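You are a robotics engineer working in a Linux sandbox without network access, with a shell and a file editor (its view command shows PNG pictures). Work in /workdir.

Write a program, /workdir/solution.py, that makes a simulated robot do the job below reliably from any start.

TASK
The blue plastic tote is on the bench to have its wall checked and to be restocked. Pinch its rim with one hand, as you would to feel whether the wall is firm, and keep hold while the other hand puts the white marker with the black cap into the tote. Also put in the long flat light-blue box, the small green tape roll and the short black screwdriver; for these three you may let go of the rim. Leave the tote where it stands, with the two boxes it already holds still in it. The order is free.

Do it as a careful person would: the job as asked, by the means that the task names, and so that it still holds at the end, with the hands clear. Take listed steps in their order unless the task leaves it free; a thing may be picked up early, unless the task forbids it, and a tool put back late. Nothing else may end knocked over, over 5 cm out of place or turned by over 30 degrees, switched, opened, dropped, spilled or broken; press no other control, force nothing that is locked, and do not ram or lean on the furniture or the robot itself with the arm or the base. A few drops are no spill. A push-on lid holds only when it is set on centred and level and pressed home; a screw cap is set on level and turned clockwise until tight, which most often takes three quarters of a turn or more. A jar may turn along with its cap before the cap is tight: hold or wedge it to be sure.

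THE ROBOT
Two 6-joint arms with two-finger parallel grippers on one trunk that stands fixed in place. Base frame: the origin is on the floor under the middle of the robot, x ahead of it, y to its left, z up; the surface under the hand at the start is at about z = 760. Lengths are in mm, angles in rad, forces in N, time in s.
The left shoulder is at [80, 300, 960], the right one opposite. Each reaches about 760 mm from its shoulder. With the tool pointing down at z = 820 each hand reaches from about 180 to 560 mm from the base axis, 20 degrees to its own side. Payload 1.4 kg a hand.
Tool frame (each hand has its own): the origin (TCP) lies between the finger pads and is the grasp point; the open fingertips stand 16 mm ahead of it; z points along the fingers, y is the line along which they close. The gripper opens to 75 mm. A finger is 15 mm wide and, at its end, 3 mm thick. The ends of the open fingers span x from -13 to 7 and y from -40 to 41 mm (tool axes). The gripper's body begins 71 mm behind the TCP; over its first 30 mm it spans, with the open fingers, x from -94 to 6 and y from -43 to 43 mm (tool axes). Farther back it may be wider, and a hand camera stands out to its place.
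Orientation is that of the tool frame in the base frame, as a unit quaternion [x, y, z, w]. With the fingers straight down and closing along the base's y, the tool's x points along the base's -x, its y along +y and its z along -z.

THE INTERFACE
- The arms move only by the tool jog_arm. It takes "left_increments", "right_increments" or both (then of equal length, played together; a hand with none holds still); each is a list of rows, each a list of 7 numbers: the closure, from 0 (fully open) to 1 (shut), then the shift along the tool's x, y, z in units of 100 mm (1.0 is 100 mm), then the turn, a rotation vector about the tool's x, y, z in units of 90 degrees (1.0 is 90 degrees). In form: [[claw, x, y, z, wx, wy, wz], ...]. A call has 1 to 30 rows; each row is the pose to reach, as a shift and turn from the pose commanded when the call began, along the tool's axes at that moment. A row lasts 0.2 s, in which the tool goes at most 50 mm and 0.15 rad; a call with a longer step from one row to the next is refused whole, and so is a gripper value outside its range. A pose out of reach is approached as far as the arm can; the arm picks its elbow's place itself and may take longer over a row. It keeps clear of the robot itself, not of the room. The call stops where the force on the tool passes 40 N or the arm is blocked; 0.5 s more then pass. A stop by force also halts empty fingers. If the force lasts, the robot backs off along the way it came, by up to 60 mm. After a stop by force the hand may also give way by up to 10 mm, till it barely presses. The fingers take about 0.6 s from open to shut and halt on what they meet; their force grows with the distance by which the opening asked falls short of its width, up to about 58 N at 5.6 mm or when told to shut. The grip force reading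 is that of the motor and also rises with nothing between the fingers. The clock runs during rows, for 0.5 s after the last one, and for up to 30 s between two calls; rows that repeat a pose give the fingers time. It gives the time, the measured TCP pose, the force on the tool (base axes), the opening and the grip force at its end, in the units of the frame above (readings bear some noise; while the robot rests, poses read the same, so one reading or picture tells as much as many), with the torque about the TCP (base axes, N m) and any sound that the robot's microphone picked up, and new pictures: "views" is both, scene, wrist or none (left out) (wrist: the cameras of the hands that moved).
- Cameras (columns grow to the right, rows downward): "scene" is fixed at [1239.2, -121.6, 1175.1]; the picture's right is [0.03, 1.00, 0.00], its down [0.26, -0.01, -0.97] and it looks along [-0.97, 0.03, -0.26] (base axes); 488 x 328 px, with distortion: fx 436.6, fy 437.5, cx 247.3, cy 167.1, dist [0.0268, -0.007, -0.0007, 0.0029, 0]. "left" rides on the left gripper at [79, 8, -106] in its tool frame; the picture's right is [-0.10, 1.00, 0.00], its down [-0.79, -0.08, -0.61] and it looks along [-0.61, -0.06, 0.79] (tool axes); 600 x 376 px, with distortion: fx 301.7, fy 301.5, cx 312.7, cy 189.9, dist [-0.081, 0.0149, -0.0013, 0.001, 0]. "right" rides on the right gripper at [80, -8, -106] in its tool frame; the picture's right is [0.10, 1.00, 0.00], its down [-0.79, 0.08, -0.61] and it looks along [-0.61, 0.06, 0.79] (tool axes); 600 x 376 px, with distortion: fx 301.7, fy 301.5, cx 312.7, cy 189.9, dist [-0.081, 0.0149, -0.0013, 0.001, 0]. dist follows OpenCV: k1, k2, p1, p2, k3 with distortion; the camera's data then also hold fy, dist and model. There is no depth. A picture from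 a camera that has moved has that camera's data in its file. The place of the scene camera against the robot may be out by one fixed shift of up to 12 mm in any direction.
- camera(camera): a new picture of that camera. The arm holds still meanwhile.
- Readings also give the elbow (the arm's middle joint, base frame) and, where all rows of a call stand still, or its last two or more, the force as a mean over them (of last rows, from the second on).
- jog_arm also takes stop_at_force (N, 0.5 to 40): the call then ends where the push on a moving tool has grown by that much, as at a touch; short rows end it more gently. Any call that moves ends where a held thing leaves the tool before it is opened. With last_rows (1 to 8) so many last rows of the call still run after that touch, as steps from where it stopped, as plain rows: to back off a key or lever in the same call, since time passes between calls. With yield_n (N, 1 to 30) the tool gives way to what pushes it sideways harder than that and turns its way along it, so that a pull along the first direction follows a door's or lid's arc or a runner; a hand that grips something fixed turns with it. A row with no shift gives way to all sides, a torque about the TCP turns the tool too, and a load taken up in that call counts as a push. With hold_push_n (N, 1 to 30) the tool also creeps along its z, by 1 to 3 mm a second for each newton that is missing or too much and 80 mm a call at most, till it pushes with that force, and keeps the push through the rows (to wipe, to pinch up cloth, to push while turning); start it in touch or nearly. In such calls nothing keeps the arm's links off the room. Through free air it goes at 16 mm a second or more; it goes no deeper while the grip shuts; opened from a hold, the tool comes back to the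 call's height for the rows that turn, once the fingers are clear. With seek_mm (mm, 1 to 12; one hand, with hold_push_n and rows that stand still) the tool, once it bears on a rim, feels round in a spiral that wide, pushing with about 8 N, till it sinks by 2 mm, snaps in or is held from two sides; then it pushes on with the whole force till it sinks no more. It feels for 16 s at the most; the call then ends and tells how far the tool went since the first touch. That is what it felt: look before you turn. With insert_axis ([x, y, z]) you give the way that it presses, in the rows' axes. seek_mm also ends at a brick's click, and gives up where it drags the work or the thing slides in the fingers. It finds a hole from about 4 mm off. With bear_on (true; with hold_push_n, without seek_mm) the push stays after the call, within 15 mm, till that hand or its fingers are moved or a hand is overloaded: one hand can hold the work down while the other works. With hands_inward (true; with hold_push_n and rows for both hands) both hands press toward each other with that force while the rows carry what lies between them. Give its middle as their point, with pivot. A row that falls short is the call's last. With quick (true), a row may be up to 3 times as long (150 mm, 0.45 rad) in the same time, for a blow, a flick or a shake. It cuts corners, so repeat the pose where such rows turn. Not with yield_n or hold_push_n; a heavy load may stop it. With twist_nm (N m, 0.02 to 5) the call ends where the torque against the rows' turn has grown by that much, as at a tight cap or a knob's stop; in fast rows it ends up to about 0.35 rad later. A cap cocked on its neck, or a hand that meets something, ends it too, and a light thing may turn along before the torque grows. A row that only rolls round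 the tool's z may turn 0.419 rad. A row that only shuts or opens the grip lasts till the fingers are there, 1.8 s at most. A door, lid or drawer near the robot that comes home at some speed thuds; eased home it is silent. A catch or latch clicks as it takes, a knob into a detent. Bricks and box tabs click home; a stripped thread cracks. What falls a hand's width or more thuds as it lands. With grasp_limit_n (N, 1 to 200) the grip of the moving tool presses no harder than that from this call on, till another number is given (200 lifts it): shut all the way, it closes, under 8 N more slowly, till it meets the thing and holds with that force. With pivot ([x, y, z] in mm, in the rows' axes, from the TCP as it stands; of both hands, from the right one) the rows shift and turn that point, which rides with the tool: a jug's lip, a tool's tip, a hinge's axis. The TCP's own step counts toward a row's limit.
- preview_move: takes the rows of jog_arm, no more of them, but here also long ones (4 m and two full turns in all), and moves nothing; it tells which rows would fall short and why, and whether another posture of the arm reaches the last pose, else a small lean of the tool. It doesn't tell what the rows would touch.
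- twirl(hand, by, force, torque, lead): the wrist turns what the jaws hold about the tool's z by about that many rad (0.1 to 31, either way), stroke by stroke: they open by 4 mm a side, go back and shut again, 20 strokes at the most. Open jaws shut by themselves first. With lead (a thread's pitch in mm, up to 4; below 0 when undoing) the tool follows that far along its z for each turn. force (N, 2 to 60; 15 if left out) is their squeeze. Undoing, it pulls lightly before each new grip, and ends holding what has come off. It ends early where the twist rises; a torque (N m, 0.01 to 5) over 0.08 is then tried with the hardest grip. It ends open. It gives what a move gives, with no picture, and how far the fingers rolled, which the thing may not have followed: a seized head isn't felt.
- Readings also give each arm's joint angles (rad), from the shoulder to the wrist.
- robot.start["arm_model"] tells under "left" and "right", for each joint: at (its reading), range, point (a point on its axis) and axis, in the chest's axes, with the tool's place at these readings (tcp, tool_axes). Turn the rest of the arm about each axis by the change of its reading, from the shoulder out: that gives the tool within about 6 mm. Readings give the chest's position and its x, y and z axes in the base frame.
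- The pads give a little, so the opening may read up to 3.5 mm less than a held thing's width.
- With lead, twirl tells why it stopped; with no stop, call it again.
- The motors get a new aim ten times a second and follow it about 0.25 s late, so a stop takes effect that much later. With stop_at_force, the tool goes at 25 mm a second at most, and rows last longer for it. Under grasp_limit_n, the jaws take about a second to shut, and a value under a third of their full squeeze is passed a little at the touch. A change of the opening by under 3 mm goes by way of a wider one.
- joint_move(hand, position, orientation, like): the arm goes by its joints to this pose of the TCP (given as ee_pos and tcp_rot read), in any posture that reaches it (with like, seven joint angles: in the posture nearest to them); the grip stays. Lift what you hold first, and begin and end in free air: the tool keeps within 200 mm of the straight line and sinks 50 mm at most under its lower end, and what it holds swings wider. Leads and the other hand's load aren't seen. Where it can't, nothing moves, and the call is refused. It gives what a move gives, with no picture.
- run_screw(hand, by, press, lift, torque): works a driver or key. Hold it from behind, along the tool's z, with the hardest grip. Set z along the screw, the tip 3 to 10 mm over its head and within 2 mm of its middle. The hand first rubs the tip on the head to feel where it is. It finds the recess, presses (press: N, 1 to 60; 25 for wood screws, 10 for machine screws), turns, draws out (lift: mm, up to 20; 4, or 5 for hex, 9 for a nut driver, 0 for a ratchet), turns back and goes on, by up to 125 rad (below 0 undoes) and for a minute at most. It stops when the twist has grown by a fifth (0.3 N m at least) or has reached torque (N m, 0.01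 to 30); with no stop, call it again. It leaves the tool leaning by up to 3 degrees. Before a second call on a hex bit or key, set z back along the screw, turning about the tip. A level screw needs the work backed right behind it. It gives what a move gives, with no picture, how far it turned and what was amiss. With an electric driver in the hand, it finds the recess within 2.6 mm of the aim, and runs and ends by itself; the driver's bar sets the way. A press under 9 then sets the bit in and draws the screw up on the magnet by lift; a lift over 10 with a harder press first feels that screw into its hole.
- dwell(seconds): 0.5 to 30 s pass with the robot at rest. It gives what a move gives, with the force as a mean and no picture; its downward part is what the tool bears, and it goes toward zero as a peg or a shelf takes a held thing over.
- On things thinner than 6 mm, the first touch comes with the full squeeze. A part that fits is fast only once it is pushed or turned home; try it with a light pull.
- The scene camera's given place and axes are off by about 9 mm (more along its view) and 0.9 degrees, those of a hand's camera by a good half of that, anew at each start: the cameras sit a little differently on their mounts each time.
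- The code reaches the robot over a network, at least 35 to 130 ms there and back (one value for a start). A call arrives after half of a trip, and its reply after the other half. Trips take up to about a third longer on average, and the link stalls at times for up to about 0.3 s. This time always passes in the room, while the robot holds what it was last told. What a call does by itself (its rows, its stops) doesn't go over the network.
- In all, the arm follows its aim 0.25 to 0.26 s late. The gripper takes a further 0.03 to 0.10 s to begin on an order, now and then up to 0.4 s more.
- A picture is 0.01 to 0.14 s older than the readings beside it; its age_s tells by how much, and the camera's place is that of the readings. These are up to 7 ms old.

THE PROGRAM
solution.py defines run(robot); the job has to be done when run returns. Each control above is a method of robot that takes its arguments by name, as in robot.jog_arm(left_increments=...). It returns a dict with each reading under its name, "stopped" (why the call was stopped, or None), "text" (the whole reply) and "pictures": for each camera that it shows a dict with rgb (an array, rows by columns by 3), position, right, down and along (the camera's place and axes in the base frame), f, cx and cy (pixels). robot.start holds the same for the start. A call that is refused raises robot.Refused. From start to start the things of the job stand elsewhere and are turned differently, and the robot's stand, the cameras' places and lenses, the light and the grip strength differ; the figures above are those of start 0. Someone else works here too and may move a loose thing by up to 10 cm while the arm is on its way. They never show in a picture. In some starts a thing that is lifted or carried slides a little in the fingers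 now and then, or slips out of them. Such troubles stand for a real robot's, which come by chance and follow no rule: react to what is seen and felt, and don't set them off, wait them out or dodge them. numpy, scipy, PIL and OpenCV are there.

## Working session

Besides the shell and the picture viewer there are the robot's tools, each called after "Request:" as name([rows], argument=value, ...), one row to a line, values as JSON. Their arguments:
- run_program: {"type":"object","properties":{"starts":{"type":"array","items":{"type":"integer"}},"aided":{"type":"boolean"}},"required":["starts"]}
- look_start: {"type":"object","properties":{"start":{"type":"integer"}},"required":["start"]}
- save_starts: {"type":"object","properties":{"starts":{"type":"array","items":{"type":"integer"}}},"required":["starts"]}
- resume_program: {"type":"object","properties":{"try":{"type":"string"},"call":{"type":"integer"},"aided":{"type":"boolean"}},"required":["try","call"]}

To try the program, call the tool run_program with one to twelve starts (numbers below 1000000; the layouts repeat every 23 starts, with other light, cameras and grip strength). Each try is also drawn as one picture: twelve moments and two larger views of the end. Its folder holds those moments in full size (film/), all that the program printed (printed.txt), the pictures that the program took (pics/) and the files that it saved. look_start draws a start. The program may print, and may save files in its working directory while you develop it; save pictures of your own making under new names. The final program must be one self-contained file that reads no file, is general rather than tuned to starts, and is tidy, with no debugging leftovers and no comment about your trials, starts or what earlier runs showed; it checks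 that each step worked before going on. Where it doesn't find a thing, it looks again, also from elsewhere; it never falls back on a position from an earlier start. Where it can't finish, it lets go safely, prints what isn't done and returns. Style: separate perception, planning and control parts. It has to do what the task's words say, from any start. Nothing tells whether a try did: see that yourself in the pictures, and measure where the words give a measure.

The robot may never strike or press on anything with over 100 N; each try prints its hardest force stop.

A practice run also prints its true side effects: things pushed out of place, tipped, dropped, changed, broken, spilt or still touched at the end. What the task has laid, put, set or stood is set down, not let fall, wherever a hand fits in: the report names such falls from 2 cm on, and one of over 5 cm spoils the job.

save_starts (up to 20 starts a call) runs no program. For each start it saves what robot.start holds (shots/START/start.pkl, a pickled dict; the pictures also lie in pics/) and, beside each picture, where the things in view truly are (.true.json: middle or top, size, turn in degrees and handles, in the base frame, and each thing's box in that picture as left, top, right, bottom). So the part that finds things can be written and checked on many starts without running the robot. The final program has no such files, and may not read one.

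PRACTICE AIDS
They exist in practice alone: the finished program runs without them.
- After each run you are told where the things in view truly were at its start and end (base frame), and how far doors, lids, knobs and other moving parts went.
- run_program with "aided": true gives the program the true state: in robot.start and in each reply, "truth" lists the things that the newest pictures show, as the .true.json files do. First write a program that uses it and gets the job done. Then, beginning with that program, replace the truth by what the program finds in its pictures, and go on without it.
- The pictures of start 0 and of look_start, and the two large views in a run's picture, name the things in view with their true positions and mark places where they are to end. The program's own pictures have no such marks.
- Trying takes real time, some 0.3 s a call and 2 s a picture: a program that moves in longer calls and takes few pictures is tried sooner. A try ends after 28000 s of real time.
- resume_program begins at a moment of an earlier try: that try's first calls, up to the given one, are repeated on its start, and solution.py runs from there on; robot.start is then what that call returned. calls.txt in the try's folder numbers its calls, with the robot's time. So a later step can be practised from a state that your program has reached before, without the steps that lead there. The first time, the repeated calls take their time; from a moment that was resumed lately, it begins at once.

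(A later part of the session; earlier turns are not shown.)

```bash
cd /workdir; ls; ls runs; cat build.sh; wc -l src/*.py dev/*.py
```

```text
build.sh
dev
pics
runs
shots
solution.py
src
start0
003_start0
004_start4
005_start2
006_start0
006_start11
006_start13
006_start18
006_start20
006_start7
#!/bin/bash
# build.sh final | dev | cheat
cd /workdir
cat src/[a-y]_*.py > solution.py
if [ "$1" = dev ]; then echo "CHEAT=False" >> solution.py; cat src/z_dev.py >> solution.py; fi
if [ "$1" = cheat ]; then echo "CHEAT=True" >> solution.py; cat src/z_dev.py >> solution.py; fi
python -c "import solution" && wc -l solution.py
  224 src/a_base.py
  142 src/b_things.py
  213 src/c_see.py
  193 src/d_world.py
  223 src/e_plan.py
  308 src/f_act.py
   81 src/z_dev.py
   23 dev/cal1.py
   26 dev/camerr.py
   14 dev/common.py
   17 dev/fric.py
  124 dev/lib0.py
   11 dev/lm.py
   10 dev/mont.py
   47 dev/mount.py
    6 dev/obst.py
   19 dev/ov.py
   23 dev/prof.py
   32 dev/shape.py
   29 dev/show.py
   23 dev/t1.py
   21 dev/tab.py
   18 dev/tplan.py
   12 dev/tri.py
    9 dev/z.py
   13 dev/zg.py
 1861 total
```

```bash
cd /workdir; cat src/a_base.py src/b_things.py
```

```text
"""Restock the blue tote.

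One hand pinches the tote's rim while the other lays the marker inside; then the long box,
the tape roll and the screwdriver are laid beside it, on the two boxes that the tote holds.

Parts: geometry, models, perception, planning, control. Lengths are in mm and angles in rad.
A pose is a 4 x 4 matrix; most helpers also take stacks of poses.
"""
from dataclasses import dataclass
from itertools import product
from typing import Callable, NamedTuple

import cv2
import numpy as np
from scipy.spatial.distance import cdist
from scipy.spatial.transform import Rotation

# ======================================================================================
# Geometry
# ======================================================================================

X, Y, Z = np.eye(3)
DEG = np.pi / 180
DOWN = np.diag([-1.0, 1.0, -1.0, 1.0])


def shift(offset):
    offset = np.asarray(offset, float)
    pose = np.tile(np.eye(4), offset.shape[:-1] + (1, 1))
    pose[..., :3, 3] = offset
    return pose


def spin(rotvec):
    rotvec = np.array(rotvec, float)
    pose = shift(0 * rotvec)
    matrix = Rotation.from_rotvec(rotvec.reshape(-1, 3)).as_matrix()
    pose[..., :3, :3] = matrix.reshape(rotvec.shape[:-1] + (3, 3))
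    return pose


def turn(axis, angle):
    return spin(np.multiply.outer(angle, axis))


def twist(six):
    """The pose with this shift and rotation vector."""
    return shift(six[..., :3]) @ spin(six[..., 3:])


def untwist(pose):
    rotvec = Rotation.from_matrix(pose[..., :3, :3].reshape(-1, 3, 3)).as_rotvec()
    return np.concatenate([place_of(pose), rotvec.reshape(pose.shape[:-2] + (3,))], -1)


def inverse(pose):
    return np.linalg.inv(pose)


def place_of(pose):
    return pose[..., :3, 3]


def apply(pose, points):
    return points @ np.swapaxes(pose[..., :3, :3], -1, -2) + pose[..., None, :3, 3]


def lying(x, y, z, yaw):
    """The pose of something level."""
    return shift(np.stack(np.broadcast_arrays(x, y, z), -1)) @ turn(Z, yaw)


def yaw_of(pose):
    return np.arctan2(pose[..., 1, 0], pose[..., 0, 0])


def raised(pose, height):
    return shift(np.multiply.outer(height, Z)) @ pose


def at_height(pose, z):
    return raised(pose, z - pose[..., 2, 3])


def apart(a, b):
    """Distance and angle between two poses."""
    six = untwist(inverse(a) @ b)
    return norm(six[..., :3]), norm(six[..., 3:])


def norm(vector):
    return np.linalg.norm(vector, axis=-1)


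def unit(vector):
    return vector / (norm(vector)[..., None] + 1e-12)


def dot(a, b):
    return np.sum(a * b, -1)


def ramp(value, low, high):
    return np.clip((value - low) / (high - low), 0, 1)


def grid(*axes):
    """Every combination of the given values, one a row."""
    return np.array(list(product(*axes)), float)


def circle(radius, heights, count=48):
    return np.array([(radius * np.cos(a), radius * np.sin(a), z)
                     for z in heights for a in np.arange(count) * 2 * np.pi / count])


def lathe(profile, axis_height, slope=0.0):
    """Points on a turned shape along x; the profile lists (x, radius)."""
    return np.array([(x, y, axis_height + slope * x + z)
                     for x, radius in profile for y, z, _ in circle(radius, [0], 24)])


def tagged(points, value):
    """The points with one more column: a radius, or an expected colour value."""
    return np.c_[points, np.full(len(points), float(value))]


def moved(pose, spheres):
    centres = apply(pose, spheres[..., :3])
    return np.concatenate([centres, np.broadcast_to(spheres[..., 3:], centres[..., :1].shape)], -1)


# ======================================================================================
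# Models: the robot
# ======================================================================================

SIDES = {"left": 1, "right": -1}
OTHER = {"left": "right", "right": "left"}
FULL_GAP = 75.0
FINGERTIP = 16.0
CAMERA_MOUNTS = {
    "left": shift([79.4, 7.7, -105.5]) @ spin(np.array([-28.44, -31.37, 91.78]) * DEG),
    "right": shift([79.6, -7.9, -105.3]) @ spin(np.array([-30.57, -27.72, 81.09]) * DEG),
}
# Cross-sections of a finger from its tip back: z, x of its back edge, thickness.
FINGER_SECTIONS = [(16, -4, 2.5), (-11.5, -32, 7.9), (-42, -74, 20.8), (-49, -94, 24.5),
                   (-66, -94, 25)]
FINGER_FRONT = 7.0


def finger_piece(index, gap, sign):
    """Corners of the piece of one finger between two of its cross-sections."""
    return np.vstack([grid([back, FINGER_FRONT], [gap / 2, gap / 2 + thickness], [z])
                      for z, back, thickness in FINGER_SECTIONS[index:index + 2]]) * [1, sign, 1]


def fingertips(gap):
    return np.vstack([finger_piece(0, gap, sign)[:4] for sign in (-1, 1)])


def finger_spheres(gap):
    rows = [(14, 2, (5, -2)), (2, 3, (4, -5, -14)), (-11, 4.5, (3, -12, -28)),
            (-26, 7.5, (0, -21, -42)), (-42, 11, (-3, -35, -66)), (-57, 13, (-5, -44, -83))]
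    return np.vstack([tagged(grid(xs, [gap / 2 + r, -gap / 2 - r], [z]), r) for z, r, xs in rows])


PALM_SPHERES = np.vstack([tagged(grid([-8, -44, -80], [-36, 0, 36], [-73]), 17),
                          [(-44, 0, -110, 32), (-44, 0, -166, 34), (88, 0, -118, 27),
                           (40, 0, -115, 20)]])


class Posture:
    """Where the joints of an arm lie, elbow up, when its tool has the given pose(s)."""

    UPPER_ARM, FOREARM, WRIST_LINK = 264.0, 252.0, 74.0
    WRIST_IN_TOOL = np.array([[-44.0, 0.0, -166.3]])

    def __init__(self, side, tool):
        self.tool = tool
        self.base = np.array([60.0, 300.0 * SIDES[side], 960.0])
        self.wrist = apply(tool, self.WRIST_IN_TOOL)[..., 0, :]
        self.outward = unit((self.wrist - self.base) * [1, 1, 0])
        self.across = np.cross(Z, self.outward)
        self.along = tool[..., :3, 2]
        hanging = unit(self.along - dot(self.along, self.across)[..., None] * self.across)
        self.nose = np.cross(hanging, self.across)
        self.shoulder = self.base + 20 * self.outward
        self.knuckle = self.wrist - self.WRIST_LINK * hanging
        span = norm(self.knuckle - self.shoulder)
        cosine = (self.UPPER_ARM ** 2 + span ** 2 - self.FOREARM ** 2) / (2 * self.UPPER_ARM * span)
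        rise = self._rise(self.knuckle - self.shoulder) + np.arccos(np.clip(cosine, -1, 1))
        self.elbow = self.shoulder + self.UPPER_ARM * (np.cos(rise)[..., None] * self.outward
                                                       + np.sin(rise)[..., None] * Z)
        bend = self._rise(self.knuckle - self.elbow) - self._rise(hanging) - 13.75 * DEG
        back = -tool[..., :3, 0]
        self.swivel = np.arctan2(dot(np.cross(back, self.nose), self.along), dot(back, self.nose))
        self.heading = np.arctan2(self.outward[..., 1], self.outward[..., 0]) + self.swivel
        # What is left before a joint's limit, in mm or the like.
        self.reach_slack = np.minimum(self.UPPER_ARM + self.FOREARM - span,
                                      2 * (88 - np.abs(bend) / DEG))
        self.slack = np.minimum(self.reach_slack, 2 * (118 - np.abs(self.swivel) / DEG))

    def _rise(self, vector):
        return np.arctan2(vector[..., 2], dot(vector, self.outward))

    def nudged(self, angles):
        """The tool's pose after small turns of the six joints."""
        joints = [(Z, self.base), (self.across, self.shoulder), (self.across, self.elbow),
                  (self.across, self.knuckle), (self.nose, self.wrist), (self.along, self.wrist)]
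        tcp = place_of(self.tool)
        turns = [angles[..., i, None] * axis for i, (axis, _) in enumerate(joints)]
        step = sum(np.cross(w, tcp - point) for w, (_, point) in zip(turns, joints))
        return shift(tcp + step) @ spin(sum(turns)) @ shift(-tcp) @ self.tool

    def spheres(self, gap):
        """Spheres round the hand and the forearm."""
        links = [self.wrist + 60 * self.nose]
        links += [self.knuckle + (self.elbow - self.knuckle) * t for t in np.linspace(0, 1, 5)]
        links = np.stack(links, -2)
        links = np.concatenate([links, np.full(links[..., :1].shape, 40.0)], -1)
        hand = moved(self.tool, np.vstack([finger_spheres(gap), PALM_SPHERES]))
        return np.concatenate([hand, links], -2)


# ======================================================================================
# Models: the things
# Each has its origin on the surface that it lies on and its x along its length.
# ======================================================================================

TABLE_Z = 760.0
RIM_OUTER, RIM_INNER = np.array([104.0, 142.0]), np.array([92.0, 130.0])
RIM_HEIGHT = 88.0
STOCK_HEIGHT = 66.0     # the tops of the two boxes in the tote; their joint runs along its y
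LENGTHWISE = (90 * DEG, -90 * DEG)


# Colour cues, from colours in which the bench is (1, 1, 1).
def blueness(c):
    return ramp((c[..., 2] - np.maximum(c[..., 0], c[..., 1])) / (c[..., 2] + 0.05), 0.25, 0.6)


def greenness(c):
    return ramp((c[..., 1] - np.maximum(c[..., 0], c[..., 2])) / (c[..., 1] + 0.05), 0.05, 0.3)


def not_green(c):
    return -greenness(c)


def brightness(c):
    return 2 * c.mean(-1)


def darkness(c):
    return -2 * c.max(-1)


def sky_blueness(c):
    return 2 * (c[..., 2] + np.minimum(c[..., 2], c[..., 1]) - c[..., 0])


class Part(NamedTuple):
    """A convex piece: the cue is higher inside its outline. Without a cue it only hides others."""
    points: np.ndarray
    cue: Callable = None
    hidden_by: tuple = ()
    roughness: float = 0.3      # how far the true outline may be from the model's


@dataclass(frozen=True, eq=False)
class Thing:
    name: str
    parts: list
    cue: Callable
    probes: np.ndarray          # points on and round it, each with the cue expected there
    search_yaws: np.ndarray
    spheres: np.ndarray = None
    width: float = 0.0          # between the fingers
    opening: float = FULL_GAP   # of the fingers before they close on it
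    grip_height: float = 0.0
    grip_places: tuple = (0,)
    round: bool = False
    max_roll: float = 8 * DEG   # about its length, when it is set down
    spot_yaws: tuple = tuple(np.arange(0, 360, 30) * DEG)

    @property
    def length(self):
        return 2 * max(norm(part.points[:, :2]).max() for part in self.parts)

    @property
    def height(self):
        return max(part.points[:, 2].max() for part in self.parts)


def _frame(half_x, half_y, z, step):
    xs = np.linspace(-half_x, half_x, int(2 * half_x / step) + 2)
    ys = np.linspace(-half_y, half_y, int(2 * half_y / step) + 2)
    return np.vstack([grid(xs, [-half_y, half_y], [z]), grid([-half_x, half_x], ys[1:-1], [z])])


TOTE = Thing(
    "blue tote",
    parts=[Part(grid([-104, 104], [-142, 142], [84, 88]), blueness, (1,)),
           Part(grid([-95, 95], [-133, 133], [0, 84]), blueness, (0,))],
    cue=blueness,
    probes=np.vstack([tagged(_frame(97, 135, 88, 45), 1), tagged(_frame(113, 151, 88, 70), 0.2),
                      tagged(_frame(60, 75, 66, 70), 0)]),
    search_yaws=np.arange(0, 180, 4) * DEG)

MARKER = Thing(
    "marker",
    parts=[Part(lathe([(20, 9), (67.5, 8.5)], 9), darkness, (2,), 0.8),
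           Part(lathe([(-67.5, 8), (-61, 8)], 9), darkness, (2,)),
           Part(lathe([(-61, 8.5), (20, 8.5)], 9), brightness, (0, 1))],
    cue=brightness,
    probes=np.vstack([tagged(grid([27, 35, 43, 51, 59], [0], [9]), 0.5),
                      tagged(grid([-65], [-2, 2], [9]), 1.0),
                      tagged(grid([-50, -38, -12, 0, 12], [0], [9]), 2.5),
                      tagged(grid([-45, 0, 30, 55], [-20, 20], [9]), 1.9),
                      tagged(grid([-80, 80], [0], [9]), 1.9)]),
    search_yaws=np.arange(0, 360, 6) * DEG,
    spheres=tagged(grid(np.linspace(-59, 59, 7), [0], [9]), 9),
    width=17, opening=42, grip_height=9, grip_places=(0, -20, 10), max_roll=24 * DEG,
    spot_yaws=LENGTHWISE)

BOX = Thing(
    "light-blue box",
    parts=[Part(grid([-102.5, 102.5], [-23, 23], [20]), sky_blueness),
           Part(grid([-102.5, 102.5], [-23, 23], [0, 20]), sky_blueness, (0,))],
    cue=sky_blueness,
    probes=np.vstack([tagged(grid([-92, -62, -32], [-14, 14], [20]), 3.0),
                      tagged(grid([0, 32, 62, 92], [-14, 14], [20]), 3.6),
                      tagged(_frame(114, 34, 20, 36), 2.0)]),
    search_yaws=np.arange(0, 360, 6) * DEG,
    spheres=tagged(grid(np.linspace(-92, 92, 8), [-12, 12], [10]), 12),
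    width=46, grip_height=10, grip_places=(0, -25, 25), spot_yaws=LENGTHWISE)

TAPE = Thing(
    "tape roll",
    parts=[Part(circle(31, [0, 19]), greenness), Part(circle(20, [19]), not_green)],
    cue=greenness,
    probes=np.vstack([tagged(circle(26, [19], 12), 1), tagged(circle(10, [19], 4), 0),
                      tagged(circle(43, [10], 12), 0)]),
    search_yaws=np.zeros(1),
    spheres=tagged(circle(21, [10], 10), 10.5),
    width=62, grip_height=10, round=True)

SCREWDRIVER = Thing(
    "screwdriver",
    parts=[Part(lathe([(-48, 10), (-45, 15), (-40, 17.2), (-25, 16.8), (3, 13.5)], 13.5, -0.07),
                darkness, (1,), 0.8),
           Part(lathe([(3, 2.8), (46.5, 2.8)], 13.5, -0.07), darkness, (0,), 0.6)],
    cue=darkness,
    probes=np.vstack([tagged(grid([-39, -28, -17, -6], [-8, 8], [15]), -0.5),
                      tagged(grid([14, 24, 34, 42], [0], [11]), -1.2),
                      tagged(grid([-38, -10], [-27, 27], [15]), -1.9),
                      tagged(grid([16, 36], [-12, 12], [11]), -1.9),
                      tagged(grid([-59, 56], [-6, 6], [13]), -1.9)]),
    search_yaws=np.arange(0, 360, 10) * DEG,
    spheres=np.vstack([tagged(grid([-32, -12], [0], [16]), 18),
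                       tagged(grid([15, 30, 44], [0], [11]), 4)]),
    width=34, opening=62, grip_height=15.5, grip_places=(-27,), max_roll=24 * DEG)

GOODS = (MARKER, BOX, TAPE, SCREWDRIVER)
```

```bash
cd /workdir; cat src/c_see.py src/d_world.py
```

```text
# ======================================================================================
# Perception
# ======================================================================================

def sample(image, pixels):
    pixels = np.clip(pixels, -1e4, 1e4).astype(np.float32)
    return cv2.remap(image, pixels[..., 0], pixels[..., 1], cv2.INTER_LINEAR)


class View:
    """A wrist picture, scaled so that the bench is white, with a mask of its usable pixels."""

    def __init__(self, picture, bench_colour):
        self.picture = picture
        self.focus = picture["f"]
        self.image = picture["rgb"].astype(np.float32) / np.float32(bench_colour)
        self.usable = np.zeros(self.image.shape[:2], np.float32)
        self.usable[2:-2, 2:-2] = 1

    def project(self, points):
        """Pixels of points given in the camera's frame."""
        p = self.picture
        depth = np.maximum(points[..., 2], 1)
        x, y = points[..., 0] / depth, points[..., 1] / depth
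        r = x * x + y * y
        k1, k2, p1, p2, k3 = p["dist"]
        gain = 1 + r * (k1 + r * (k2 + r * k3))
        return np.stack([p["f"] * (x * gain + 2 * p1 * x * y + p2 * (r + 2 * x * x)) + p["cx"],
                         p["fy"] * (y * gain + p1 * (r + 2 * y * y) + 2 * p2 * x * y) + p["cy"]], -1)

    def sees(self, pixels):
        return sample(self.usable, pixels) > 0.99

    def outline(self, pose, points, step=4):
        """Points along the outline of a convex piece, their pixels and outward normals."""
        seen = apply(pose, points)
        flat = seen[:, :2] / np.maximum(seen[:, 2:], 10) * self.focus
        ring = cv2.convexHull(flat.astype(np.float32), returnPoints=False)[:, 0]
        ring = np.r_[ring, ring[0]]
        length = np.r_[0, np.cumsum(np.clip(norm(np.diff(flat[ring], axis=0)), 1e-6, 900))]
        stations = np.arange(step / 2, max(length[-1], step), step)
        k = np.minimum(np.searchsorted(length, stations), len(ring) - 1) - 1
        edge = points[ring[k + 1]] - points[ring[k]]
        on_model = points[ring[k]] + edge * ((stations - length[k]) / np.diff(length)[k])[:, None]
        pixels = self.project(apply(pose, on_model))
        tangent = unit(self.project(apply(pose, on_model + 0.1 * unit(edge))) - pixels)
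        return on_model, pixels, np.c_[tangent[:, 1], -tangent[:, 0]]

    def silhouette(self, pose, points, margin):
        mask = np.zeros(self.usable.shape, np.uint8)
        polygon = np.clip(self.outline(pose, points, 12)[1], -3000, 3000).round().astype(np.int32)
        cv2.fillPoly(mask, [polygon], 1)
        cv2.polylines(mask, [polygon], True, 1, 2 * margin + 1)
        return mask > 0

    def hide_gripper(self, tool, gap):
        """Mask the camera's own hand; `tool` is its pose in the camera's frame."""
        pieces = [finger_piece(i, gap, sign) for i in range(4) for sign in (-1, 1)]
        for points in pieces + [grid([-94, 7], [-52, 52], [-63, -82])]:
            self.usable[self.silhouette(tool, points, 4)] = 0

    def hide_spheres(self, spheres):
        for sphere in spheres[spheres[:, 2] > 1.5 * spheres[:, 3] + 0.3 * norm(spheres[:, :2])]:
            size = 1.2 * self.focus * sphere[3] * norm(sphere[:3]) / sphere[2] ** 2
            cv2.circle(self.usable, self.project(sphere[:3]).round().astype(int).tolist(),
                       int(size) + 3, 0, -1)

    def edges(self, pixels, normals, cue, reach):
        """Along each normal, the best edge across which the cue falls: offset and strength."""
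        offsets = np.arange(-reach - 3, reach + 3.01, 0.5)
        line = pixels[:, None] + normals[:, None] * offsets[:, None]
        aside = normals[:, None, ::-1] * [-1, 1]
        colours = sum(sample(self.image, line + k * aside) for k in (-1, 0, 1)) / 3
        usable, value, offsets = self.sees(line), cue(colours), offsets[6:-6]
        slope = norm(colours[:, 8:-4] - colours[:, 4:-8])
        fall = np.clip(value[:, :-12] - value[:, 12:], 0, 1) * (usable[:, :-12] & usable[:, 12:])
        peak = np.zeros(slope.shape, bool)
        peak[:, 1:-1] = (slope[:, 1:-1] >= slope[:, 2:]) & (slope[:, 1:-1] > slope[:, :-2])
        score = np.sqrt(slope) * fall * peak * np.exp(-0.5 * (offsets / reach) ** 2)
        rows, best = np.arange(len(score)), np.clip(score.argmax(1), 1, len(offsets) - 2)
        before, at, after = (slope[rows, best + k] for k in (-1, 0, 1))
        fraction = np.clip(0.5 * (before - after) / np.minimum(before - 2 * at + after, -1e-6), -1, 1)
        return offsets[best] + 0.5 * fraction, ramp(score[rows, best], 0.02, 0.2)

    def trace(self, pose, parts, reach):
        """Match the outlines of a model's parts to edges in the picture."""
        rows, total = [np.zeros((0, 9))], 0
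        eye = place_of(inverse(pose))
        for index, part in enumerate(parts):
            if part.cue is None:
                continue
            on_model, pixels, normals = self.outline(pose, part.points)
            keep = apply(pose, on_model)[:, 2] > 20
            for other in (parts[i] for i in part.hidden_by):
                if other.cue in (part.cue, None) or not _in_front(part.points, other.points, eye):
                    keep &= ~_covered(apply(pose, on_model), apply(pose, other.points),
                                      1.5 / self.focus)
            total += keep.sum()
            keep &= self.sees(np.stack([pixels - 3 * normals, pixels + 3 * normals])).all(0)
            if keep.any():
                on_model, pixels, normals = on_model[keep], pixels[keep], normals[keep]
                offset, strength = self.edges(pixels, normals, part.cue, reach)
                found = pixels + normals * offset[:, None]
                rows.append(tagged(np.c_[on_model, found, normals, strength], index))
        rows = np.vstack(rows)
        return Trace(rows[:, :3], rows[:, 3:5], rows[:, 5:7], rows[:, 7], rows[:, 8].astype(int),
                     len(rows) / max(total, 1))


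class Trace(NamedTuple):
    on_model: np.ndarray
    found: np.ndarray       # pixels of the edges
    normals: np.ndarray
    strength: np.ndarray
    part: np.ndarray
    in_view: float


def _in_front(points, neighbour, eye):
    """Whether the eye is on this piece's side of the joint with its neighbour."""
    toward = neighbour.mean(0) - points.mean(0)
    return eye @ toward < (points @ toward).max()


def _covered(points, cover, margin):
    """Which points fall within the outline of the convex `cover`, as the camera sees them."""
    points, cover = (p[:, :2] / np.maximum(p[:, 2:], 10) for p in (points, cover))
    ring = cover[cv2.convexHull(cover.astype(np.float32), returnPoints=False)[:, 0]]
    outward = unit((np.roll(ring, -1, 0) - ring)[:, ::-1] * [1, -1])
    return (points @ outward.T - dot(ring, outward) < margin).all(1)


class Fit(NamedTuple):
    pose: np.ndarray        # of the model, in the camera's frame
    offset: np.ndarray      # twist from that pose to where the edges alone would put it
    spread: np.ndarray      # covariance of that twist
    support: float          # share of the visible outline that lies on an edge
    in_view: float          # share of the outline that is visible
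    strain: float           # distance from the guess, in units of the leeway


def fit_outline(view, parts, guess, leeway, reach):
    """Move a model from the guessed pose, within the leeway, onto its edges in the picture.

    Besides the pose, each part may swell a little: for blur, and for the model's roughness.
    """
    leeway = np.asarray(leeway, float)
    steps = twist(np.vstack([np.zeros(6), np.diag(leeway * 1e-3)]))
    roughness = np.array([part.roughness for part in parts])
    pose, swell = guess, np.zeros(len(parts))
    for span in np.geomspace(max(reach, 3), 3, 5):
        trace = view.trace(pose, parts, span)
        if len(trace.found) < 8:
            return Fit(pose, np.zeros(6), np.eye(6), 0.0, 0.0, 0.0)
        slack = roughness[trace.part] * view.focus / apply(pose, trace.on_model)[:, 2]
        swell_slopes = np.eye(len(parts))[:, trace.part] * np.hypot(0.5, slack)
        noise = np.hypot(0.9, slack)
        for scale in span / np.array([2, 3, 4]):
            misses = dot(view.project(apply(pose @ steps, trace.on_model)) - trace.found, trace.normals)
            miss = misses[0] + swell @ swell_slopes
            slopes = np.vstack([(misses[1:] - misses[0]) * 1e3, swell_slopes])
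            weights = trace.strength / (1 + (miss / np.maximum(scale, noise)) ** 2) ** 2 / noise ** 2
            curvature, pull = slopes * weights / 2 @ slopes.T, slopes * weights / 2 @ miss
            strain = np.r_[untwist(inverse(guess) @ pose) / leeway, swell]
            step = -np.linalg.solve(curvature + np.eye(len(pull)), pull + strain)
            pose, swell = pose @ twist(step[:6] * leeway), swell + step[6:]
    # The same once more with next to no leeway prior, so that the filter gets the edges' word alone.
    prior = np.r_[np.full(6, 0.01), np.ones(len(parts))]
    spread = np.linalg.inv(curvature + np.diag(prior))
    offset = -spread @ (pull + np.r_[np.zeros(6), strain[6:]]) - step
    support = np.mean((np.abs(miss) < 1.5 * noise) & (trace.strength > 0.2))
    return Fit(pose, offset[:6] * leeway, spread[:6, :6] * np.outer(leeway, leeway),
               float(support), trace.in_view, float(norm(strain[:6])))


def search(view, camera, thing, level, area, step=4.0):
    """Likely poses of a thing lying at the given height within (x0, x1, y0, y1), best first.

    For each place and yaw, the cue at the thing's probes is correlated with what is expected.
    """
    pad = int(norm(thing.probes[:, :2]).max() / step) + 2
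    xs, ys = (np.arange(low - pad * step, high + pad * step, step)
              for low, high in (area[:2], area[2:]))
    rows, cols = len(xs) - 2 * pad, len(ys) - 2 * pad
    cue, layers = thing.cue(view.image), {}
    for z in set(thing.probes[:, 2]):
        points = apply(inverse(camera), np.stack(np.broadcast_arrays(xs[:, None], ys, level + z), -1))
        pixels = view.project(points)
        seen = (view.sees(pixels) & (points[..., 2] > 20)).astype(np.float32)
        value = sample(cue, pixels) * seen
        layers[z] = np.stack([seen, value, value * value])
    floor = np.float32(0.1 * thing.probes[:, 3].var())
    scores = []
    for yaw in thing.search_yaws:
        cells = np.round(apply(turn(Z, yaw), thing.probes[:, :3])[:, :2] / step).astype(int) + pad
        sums = {value: np.zeros((3, rows, cols), np.float32) for value in thing.probes[:, 3].tolist()}
        for (i, j), (z, value) in zip(cells, thing.probes[:, 2:].tolist()):
            sums[value] += layers[z][:, i:i + rows, j:j + cols]
        count, total, square = sum(sums.values())
        count = np.maximum(count, 1)
        mean, expected = total / count, sum(v * s[0] for v, s in sums.items()) / count
        joint = sum(v * s[1] for v, s in sums.items()) / count - mean * expected
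        expected_spread = sum(v * v * s[0] for v, s in sums.items()) / count - expected ** 2
        score = joint / np.sqrt((expected_spread + floor) * (square / count - mean ** 2 + floor))
        scores.append(score * ramp(count / len(thing.probes), 0.0, 0.7))
    scores, found = np.array(scores), []
    while len(found) < 3 and scores.max() > 0.45:
        k, i, j = np.unravel_index(scores.argmax(), scores.shape)
        found.append((lying(xs[i + pad], ys[j + pad], level, thing.search_yaws[k]), scores[k, i, j]))
        scores[:, max(i - 6, 0):i + 7, max(j - 6, 0):j + 7] = 0
    return found


class World:
    """Kalman filter over where the things lie and how far each hand is from where it reads.

    A hand's error is a fixed offset of each joint plus some play that changes as it moves.
    """

    JOINT_OFFSETS = np.full(6, 1.5 * DEG)
    PLAY = np.array([3, 3, 3, 0.012, 0.012, 0.012])
    UNKNOWN = np.array([100, 100, 1.0])

    def __init__(self):
        self.slots = {side: np.arange(12) + 12 * i for i, side in enumerate(SIDES)}
        self.slots.update({thing: np.arange(3) + 24 + 3 * i
                           for i, thing in enumerate((TOTE,) + GOODS)})
        spread = np.r_[np.tile(np.r_[self.JOINT_OFFSETS, self.PLAY], 2), np.tile(self.UNKNOWN, 5)]
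        self.state, self.covariance = np.zeros(len(spread)), np.diag(spread ** 2)
        self.levels = {}

    def knows(self, thing):
        return thing in self.levels

    def forget(self, thing):
        self.levels.pop(thing, None)

    def put(self, thing, pose, level):
        """Start the estimate of a thing anew."""
        slot = self.slots[thing]
        self.levels[thing] = level
        self.state[slot] = pose[0, 3], pose[1, 3], yaw_of(pose)
        self.covariance[slot, :] = self.covariance[:, slot] = 0
        self.covariance[slot, slot] = self.UNKNOWN ** 2

    def pose(self, thing, state=None):
        x, y, yaw = (self.state if state is None else state)[..., self.slots[thing]].T
        return lying(x, y, self.levels[thing], yaw)

    def true_tool(self, side, read, state=None):
        error = (self.state if state is None else state)[..., self.slots[side]]
        return Posture(side, read).nudged(error[..., :6]) @ twist(error[..., 6:])

    def read_tool(self, side, true):
        """What the hand will read when it truly has this pose."""
        first = true @ inverse(self.true_tool(side, true)) @ true
        return first @ inverse(self.true_tool(side, first)) @ true

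    def hand_moved(self, side, before, after):
        distance, angle = apart(before, after)
        kept, slot = np.exp(-(distance + 200 * angle + 2) / 300), self.slots[side][6:]
        self.state[slot] *= kept
        self.covariance[slot, :] *= kept
        self.covariance[:, slot] *= kept
        self.covariance[slot, slot] += (1 - kept ** 2) * self.PLAY ** 2

    def update(self, thing, shot, mount, fit):
        """Take in a sighting. One that doesn't agree with the estimate means the thing has moved."""
        state, covariance, surprise = self._weigh(thing, shot, mount, fit)
        if surprise > 30:
            self.put(thing, self.true_tool(shot.side, shot.read) @ mount @ fit.pose, self.levels[thing])
            state, covariance, surprise = self._weigh(thing, shot, mount, fit)
        if surprise <= 30:
            self.state, self.covariance = state, covariance

    def _weigh(self, thing, shot, mount, fit):
        sight = place_of(inverse(fit.pose))
        noise = fit.spread + np.diag(np.r_[0.7, 0.7, 1.0, np.full(3, 2.5 / thing.length)] ** 2)
        noise[:3, :3] += np.outer(sight, sight) / thing.length ** 2
        steps = np.vstack([np.zeros(len(self.state)), 1e-5 * np.eye(len(self.state))])
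        state = self.state
        for _ in range(3):
            camera = self.true_tool(shot.side, shot.read, state + steps) @ mount
            expected = untwist(inverse(camera @ fit.pose) @ self.pose(thing, state + steps))
            slopes = (expected[1:] - expected[0]).T / 1e-5
            news = fit.offset - expected[0] + slopes @ (state - self.state)
            weight = np.linalg.inv(slopes @ self.covariance @ slopes.T + noise)
            gain = self.covariance @ slopes.T @ weight
            state = self.state + gain @ news
        kept = np.eye(len(state)) - gain @ slopes
        return state, kept @ self.covariance @ kept.T + gain @ noise @ gain.T, news @ weight @ news


class Shot(NamedTuple):
    """A wrist picture, with what is needed to make sense of it."""
    side: str
    picture: dict
    read: np.ndarray
    gap: float
    other_arm: np.ndarray       # spheres


class Eyes:
    """Finds the things in wrist pictures and keeps the world up to date."""

    BENCH_AREA = (280, 720, -680, 680)

    def __init__(self, world):
        self.world = world
        self.mounts = dict(CAMERA_MOUNTS)
        self.bench_colours = {}

    def calibrate(self, shots):
        """Learn the bench's colour, and from the fingers how the camera sits on its hand."""
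        side, gap = shots[0].side, shots[0].gap
        tool = inverse(CAMERA_MOUNTS[side])
        bench = grid(np.arange(390, 580, 8), SIDES[side] * np.arange(180, 560, 8), [TABLE_Z])
        colours = []
        for shot in shots:
            view = View(shot.picture, 1)
            view.hide_gripper(tool, gap)
            pixels = view.project(apply(tool @ inverse(shot.read), bench))[None]
            colours.append(sample(view.image, pixels)[view.sees(pixels)])
        self.bench_colours[side] = np.median(np.vstack(colours), 0)
        brightest = np.max([shot.picture["rgb"] for shot in shots], 0)
        view = View({**shots[0].picture, "rgb": brightest}, self.bench_colours[side])
        view.usable[270:] = 0
        fingers = []
        for sign in (-1, 1):
            tip = len(fingers)
            fingers += [Part(finger_piece(0, gap, sign), darkness, (tip + 1,)),
                        Part(finger_piece(1, gap, sign), darkness, (tip, tip + 2)),
                        Part(finger_piece(2, gap, sign))]
        for reach in (30, 8):
            tool = fit_outline(view, fingers, tool, [4, 4, 4, 0.006, 0.006, 0.006], reach).pose
        self.mounts[side] = inverse(tool)

    def observe(self, shot, wanted, held=None, in_hand=None):
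        """Check the known things that are in view and search for the wanted ones.

        Gives the things seen.
        """
        view = self._view(shot)
        if held:
            view.usable[self._cover(view, held, inverse(self.mounts[shot.side]) @ in_hand, 8)] = 0
        seen = [TOTE] if self._sight(view, shot, TOTE, TABLE_Z, TOTE in wanted) else []
        usable = view.usable.copy()
        for level in (TABLE_Z, TABLE_Z + STOCK_HEIGHT):
            if self.world.knows(TOTE):
                tote = self._cover(view, TOTE, inverse(self._camera(shot)) @ self.world.pose(TOTE), 2)
                view.usable = usable * (~tote if level == TABLE_Z else tote)
            elif level != TABLE_Z:
                break
            seen += [thing for thing in GOODS if thing is not held and thing not in seen
                     and self._sight(view, shot, thing, level, thing in wanted)]
        return seen

    def in_hand(self, shot, thing, guess):
        """The pose of a held thing in the tool's frame; the guess, if it can't be made out."""
        mount = self.mounts[shot.side]
        fit = fit_outline(self._view(shot), thing.parts, inverse(mount) @ guess,
                          [6, 0.5, 3, 0.01, 0.12, 0.02], 16)
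        return mount @ fit.pose if fit.support > 0.5 else guess

    def _camera(self, shot):
        return self.world.true_tool(shot.side, shot.read) @ self.mounts[shot.side]

    def _view(self, shot):
        view = View(shot.picture, self.bench_colours[shot.side])
        view.hide_gripper(inverse(self.mounts[shot.side]), shot.gap)
        view.hide_spheres(moved(inverse(self._camera(shot)), shot.other_arm))
        return view

    @staticmethod
    def _cover(view, thing, pose, margin):
        return np.any([view.silhouette(pose, part.points, margin) for part in thing.parts], 0)

    def _sight(self, view, shot, thing, level, wanted):
        """Look for a thing at one height: where it was, and, if it is wanted, anywhere."""
        camera = self._camera(shot)
        fits = []
        if self.world.levels.get(thing) == level:
            fits.append(self._fit(view, camera, thing, self.world.pose(thing)))
        if wanted and not any(self._convincing(thing, fit) for fit in fits):
            fits = [self._fit(view, camera, thing, pose)
                    for pose, _ in search(view, camera, thing, level, self.BENCH_AREA)]
            fits = sorted((fit for fit in fits if self._convincing(thing, fit)),
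                          key=lambda fit: -fit.support)
            if fits:
                self.world.put(thing, camera @ fits[0].pose, level)
        if not fits or not self._convincing(thing, fits[0]):
            return False
        self.world.update(thing, shot, self.mounts[shot.side], fits[0])
        return True

    @staticmethod
    def _fit(view, camera, thing, pose):
        guess = inverse(camera) @ pose
        reach = np.clip(10 * view.focus / norm(place_of(guess)), 8, 20)
        return fit_outline(view, thing.parts, guess, [12, 12, 8, 0.04, 0.04, 0.12], reach)

    @staticmethod
    def _convincing(thing, fit):
        return fit.support > 0.5 and fit.in_view > (0.2 if thing is TOTE else 0.45) and fit.strain < 5
```

```bash
cd /workdir; cat src/e_plan.py
```

```text
# ======================================================================================
# Planning
# ======================================================================================

BLOCKED = 100.0             # the cost of what can't be done
TIP_CLEARANCE = 2.0         # between the fingertips and the surface under a thing
RELEASE_WIDENING = 12.0
PINCH_OPENING = 38.0
CARRY_Z = TABLE_Z + RIM_HEIGHT + 40     # of the TCP, with a load
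TRAVEL_Z = TABLE_Z + RIM_HEIGHT + 70    # of the TCP, empty


def upright(position, heading, lean):
    """A tool pose with the camera behind it, leaning so that the fingers point ahead."""
    return shift(position) @ turn(Z, heading) @ turn(Y, -lean) @ DOWN


def viewpoint(grip):
    """A pose from which the hand's camera has the place of a grip well in view."""
    back = (TRAVEL_Z + 15 - grip[2, 3]) / grip[2, 2]
    return grip @ shift(min(back, -90) * Z + 15 * X)


def route(side, start, goal, step):
    """Poses that lead from start to goal, drawn in toward the shoulder where out of reach."""
    sweep = Posture(side, goal).heading - Posture(side, start).heading
    rest = untwist(turn(Z, -sweep) @ goal @ inverse(start))[3:]
    way = place_of(goal) - place_of(start)
    count = int(max(norm(way), 260 * (abs(sweep) + norm(rest))) / step) + 1
    share = np.arange(1, count + 1) / count
    poses = (shift(place_of(start) + np.outer(share, way)) @ turn(Z, share * sweep)
             @ spin(np.outer(share, rest)) @ shift(-place_of(start)) @ start)
    return within_reach(side, poses)


def within_reach(side, poses):
    pulls = np.multiply.outer(np.arange(0, 160, 2.0), -Posture(side, poses).outward)
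    choices = shift(pulls) @ poses
    first = np.argmax(Posture(side, choices).reach_slack > 3, 0)
    return choices[first, np.arange(len(poses))]


def clear_of_walls(tote, spheres):
    """The least distance of each set of spheres from the tote's walls."""
    local = apply(inverse(tote), spheres[..., :3])
    flat = np.abs(local[..., :2])
    outside = np.concatenate([flat - RIM_OUTER, local[..., 2:] - RIM_HEIGHT], -1)
    outer = norm(np.maximum(outside, 0)) + np.minimum(outside.max(-1), 0)
    inner = (RIM_INNER - flat).min(-1)
    distance = np.where(inner > 0, np.hypot(inner, np.maximum(outside[..., 2], 0)), outer)
    return (distance - spheres[..., 3]).min(-1)


def clear_of(obstacle, spheres):
    """The least distance of each set of spheres from the obstacle's spheres."""
    flat, least = spheres.reshape(-1, 4), np.inf
    for sphere in obstacle:
        least = np.minimum(least, cdist(flat[:, :3], sphere[None, :3])[:, 0] - sphere[3])
    return (least - flat[:, 3]).reshape(spheres.shape[:-1]).min(-1)


def squeeze_cost(room, ample, least):
    return np.where(room < least, BLOCKED, 3 * ramp(room, ample, least) ** 2)


def rolled(thing, angle):
    """A turn about the line along which a thing is gripped."""
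    return shift(thing.grip_height * Z) @ turn(X, angle) @ shift(-thing.grip_height * Z)


def tips_height(tool, gap):
    return apply(tool, fingertips(gap))[..., 2].min(-1)


class Transfer(NamedTuple):
    thing: Thing
    side: str
    grip: np.ndarray        # the tool's pose in the thing's frame, as it lies
    in_hand: np.ndarray     # the thing's pose in the tool's frame, once it is held
    spot: np.ndarray        # the thing's pose in the tote's frame, as it is let go
    cost: float


class Planner:
    """Chooses grips, spots in the tote and the place of the pinch, by what they cost."""

    def __init__(self, world):
        self.world = world

    def side_for(self, thing):
        return "left" if self.world.pose(thing)[1, 3] > self.world.pose(TOTE)[1, 3] else "right"

    def transfers(self, things, side, other_arm):
        """The best transfer of the first thing that leaves room for the rest; None if there is none."""
        first = self._options(things[0], side, other_arm, things)
        options = [first] + [self._options(thing, self.side_for(thing), None, things)
                             for thing in things[1:]]
        options = [option for option in options if option is first or len(option.cost)]
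        if not len(first.cost):
            return None
        axes = np.ix_(*[np.arange(len(option.cost)) for option in options])
        total = sum(option.cost.astype(np.float32)[axis] for option, axis in zip(options, axes))
        for later in range(len(options)):
            for earlier in range(later):
                crowding = self._crowding(options[earlier], options[later])
                total = total + crowding[axes[earlier], axes[later]]
        best = np.unravel_index(total.argmin(), total.shape)[0]
        return Transfer(first.thing, side, *(column[best] for column in first[2:]))

    def pinch(self, side, thing):
        """The tool's pose, in the tote's frame, for a pinch that lets the other hand bring the thing."""
        across, along = (RIM_OUTER + RIM_INNER) / 2
        places = [(sign * across, y, 90 * DEG) for sign in (-1, 1) for y in range(-90, 91, 30)]
        places += [(x, sign * along, 0) for sign in (-1, 1) for x in range(-50, 51, 25)]
        places = np.array(places)
        flip, pitch, roll = grid([0, 180], range(-20, 31, 10), [-6, 0, 6]).T * DEG
        grips = (lying(places[:, :1], places[:, 1:2], RIM_HEIGHT - 2, places[:, 2:] + flip)
                 @ turn(X, roll) @ turn(Y, -pitch) @ DOWN @ shift([3, 0, -4]))
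        tools = self.world.pose(TOTE) @ grips
        spheres = Posture(side, tools).spheres(PINCH_OPENING)
        own_side = ((spheres[..., 1] * SIDES[side]) - spheres[..., 3]).min(-1)
        cost = (self._reach_cost(side, raised(tools, 35)) + (pitch / (30 * DEG)) ** 2
                + (roll / (6 * DEG)) ** 2
                + squeeze_cost(clear_of_walls(self.world.pose(TOTE), spheres), 7, 4))
        order = cost - own_side / 40
        best, least = None, BLOCKED
        for i in np.argsort(order.min(1))[:6]:
            k = order[i].argmin()
            transfer = self._options(thing, OTHER[side], spheres[i, k], [thing])
            total = cost[i, k] + transfer.cost.min(initial=BLOCKED)
            if total < least:
                best, least = grips[i, k], total
        return best

    def _reach_cost(self, side, tools):
        posture = Posture(side, self.world.read_tool(side, tools))
        return squeeze_cost(posture.slack, 28, 5) + 0.3 * (posture.swivel / (90 * DEG)) ** 2

    def _obstacle_cost(self, spheres, ignored, other_arm):
        room = clear_of_walls(self.world.pose(TOTE), spheres)
        for thing in GOODS:
            if self.world.knows(thing) and thing not in ignored:
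                room = np.minimum(room, clear_of(moved(self.world.pose(thing), thing.spheres), spheres))
        cost = squeeze_cost(room, 16, 3)
        return cost if other_arm is None else cost + squeeze_cost(clear_of(other_arm, spheres), 55, 15)

    def _grips(self, thing, side, other_arm):
        """For each way of holding a thing, the best way to take it up: grip, in-hand pose, cost."""
        flips, spins = ([0], np.arange(0, 360, 15)) if thing.round else ([0, 180], [0])
        along, flip, pitch = grid(thing.grip_places, flips, range(-15, 41, 5)).T[..., None]
        spin_angle, roll = grid(spins, [0] if thing.round else [0, -4, 4, -8, 8, -12, 12]).T
        hold = (lying(along, 0, thing.grip_height, flip * DEG) @ turn(Y, -pitch * DEG) @ DOWN
                @ shift(3 * X))
        attitude = turn(Z, spin_angle * DEG) @ rolled(thing, roll * DEG)
        grip = attitude @ hold
        depth = (TIP_CLEARANCE - tips_height(grip, thing.opening)) / grip[..., 2, 2]
        hold = hold @ shift(depth[..., None] * Z)
        grip = attitude @ hold
        tools = self.world.pose(thing) @ grip
        spheres = Posture(side, tools).spheres(thing.opening)
        beyond = np.where(spheres[..., 2] - spheres[..., 3] < TABLE_Z + 110,
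                          spheres[..., 0] + spheres[..., 3], 0).max(-1) - tools[..., 0, 3]
        cost = (self._reach_cost(side, raised(tools, thing.height + 5))
                + self._obstacle_cost(spheres, [thing], other_arm) + 0.5 * ramp(beyond, 70, 120)
                + (pitch / 30) ** 2 + (roll / 7) ** 2 + np.abs(along - thing.grip_places[0]) / 25)
        rows, best = np.arange(len(cost)), cost.argmin(1)
        possible = cost[rows, best] < BLOCKED
        rows, best = rows[possible], best[possible]
        return grip[rows, best], inverse(hold[rows, best]), cost[rows, best]

    @staticmethod
    def _spots(thing):
        """Poses in the tote's frame in which a thing rests wholly on the two boxes."""
        x, y, yaw = grid(range(-60, 61, 12), range(-66, 67, 22), thing.spot_yaws).T
        spots = lying(x, y, STOCK_HEIGHT, yaw)
        borne = (np.abs(moved(spots, thing.spheres)[..., :2]) <= [72, 93]).all((1, 2))
        may_roll_off = (thing is MARKER) & (x != 0)
        return spots[borne], 2.0 * may_roll_off[borne]

    def _options(self, thing, side, other_arm, to_be_moved):
        """The possible transfers of a thing, as a Transfer of arrays: the best for each spot."""
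        grips, in_hands, grip_costs = self._grips(thing, side, other_arm)
        spots, spot_costs = self._spots(thing)
        tote = self.world.pose(TOTE)
        spot_costs = spot_costs + self._obstacle_cost(moved(tote @ spots, thing.spheres), to_be_moved, None)
        rolls = np.arange(-thing.max_roll, thing.max_roll + DEG, 8 * DEG)
        s, g, r = grid(np.flatnonzero(spot_costs < BLOCKED), range(len(grips)),
                       range(len(rolls))).reshape(-1, 3).T.astype(int)
        poses = spots[s] @ rolled(thing, rolls)[r]
        tools = tote @ poses @ inverse(in_hands)[g]
        cost = spot_costs[s] + grip_costs[g] + 1.5 * (rolls[r] / thing.max_roll) ** 2
        keep = np.flatnonzero(Posture(side, tools).slack > -10)
        if len(keep):
            cost[keep] += self._reach_cost(side, at_height(tools[keep], CARRY_Z))
            keep = keep[_best_of_each(s[keep], cost[keep], 12 if other_arm is None else 60)]
        if len(keep):
            gap = thing.width + RELEASE_WIDENING
            above = at_height(tools[keep], CARRY_Z + 20)
            spheres = Posture(side, tools[keep]).spheres(gap)
            spheres = np.concatenate([spheres, Posture(side, above).spheres(gap)], 1)
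            cost[keep] += self._obstacle_cost(spheres, to_be_moved, other_arm)
            keep = keep[_best_of_each(s[keep], cost[keep], 1)]
            keep = keep[_best_of_each(dot(place_of(spots[s[keep]]), [1, 1000, 0]), cost[keep],
                                      len(thing.spot_yaws) // 2)]
        return Transfer(thing, side, grips[g[keep]], in_hands[g[keep]], poses[keep], cost[keep])

    @staticmethod
    def _crowding(earlier, later):
        """The cost of each later option beside each earlier one: the thing and its fingers need room."""
        fingers = finger_spheres(later.thing.width + RELEASE_WIDENING)[:24]
        spheres = np.concatenate([moved(later.spot, later.thing.spheres),
                                  moved(later.spot @ inverse(later.in_hand), fingers)], 1)
        room = [clear_of(moved(spot, earlier.thing.spheres), spheres) for spot in earlier.spot]
        return squeeze_cost(np.array(room), 16, 4).astype(np.float32)


def _best_of_each(groups, cost, count):
    """Indices of the cheapest possible entries, at most `count` of each group."""
    order = np.lexsort((cost, groups))
    rank = np.arange(len(order)) - np.searchsorted(groups[order], groups[order])
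    return order[(rank < count) & (cost[order] < BLOCKED)]
```

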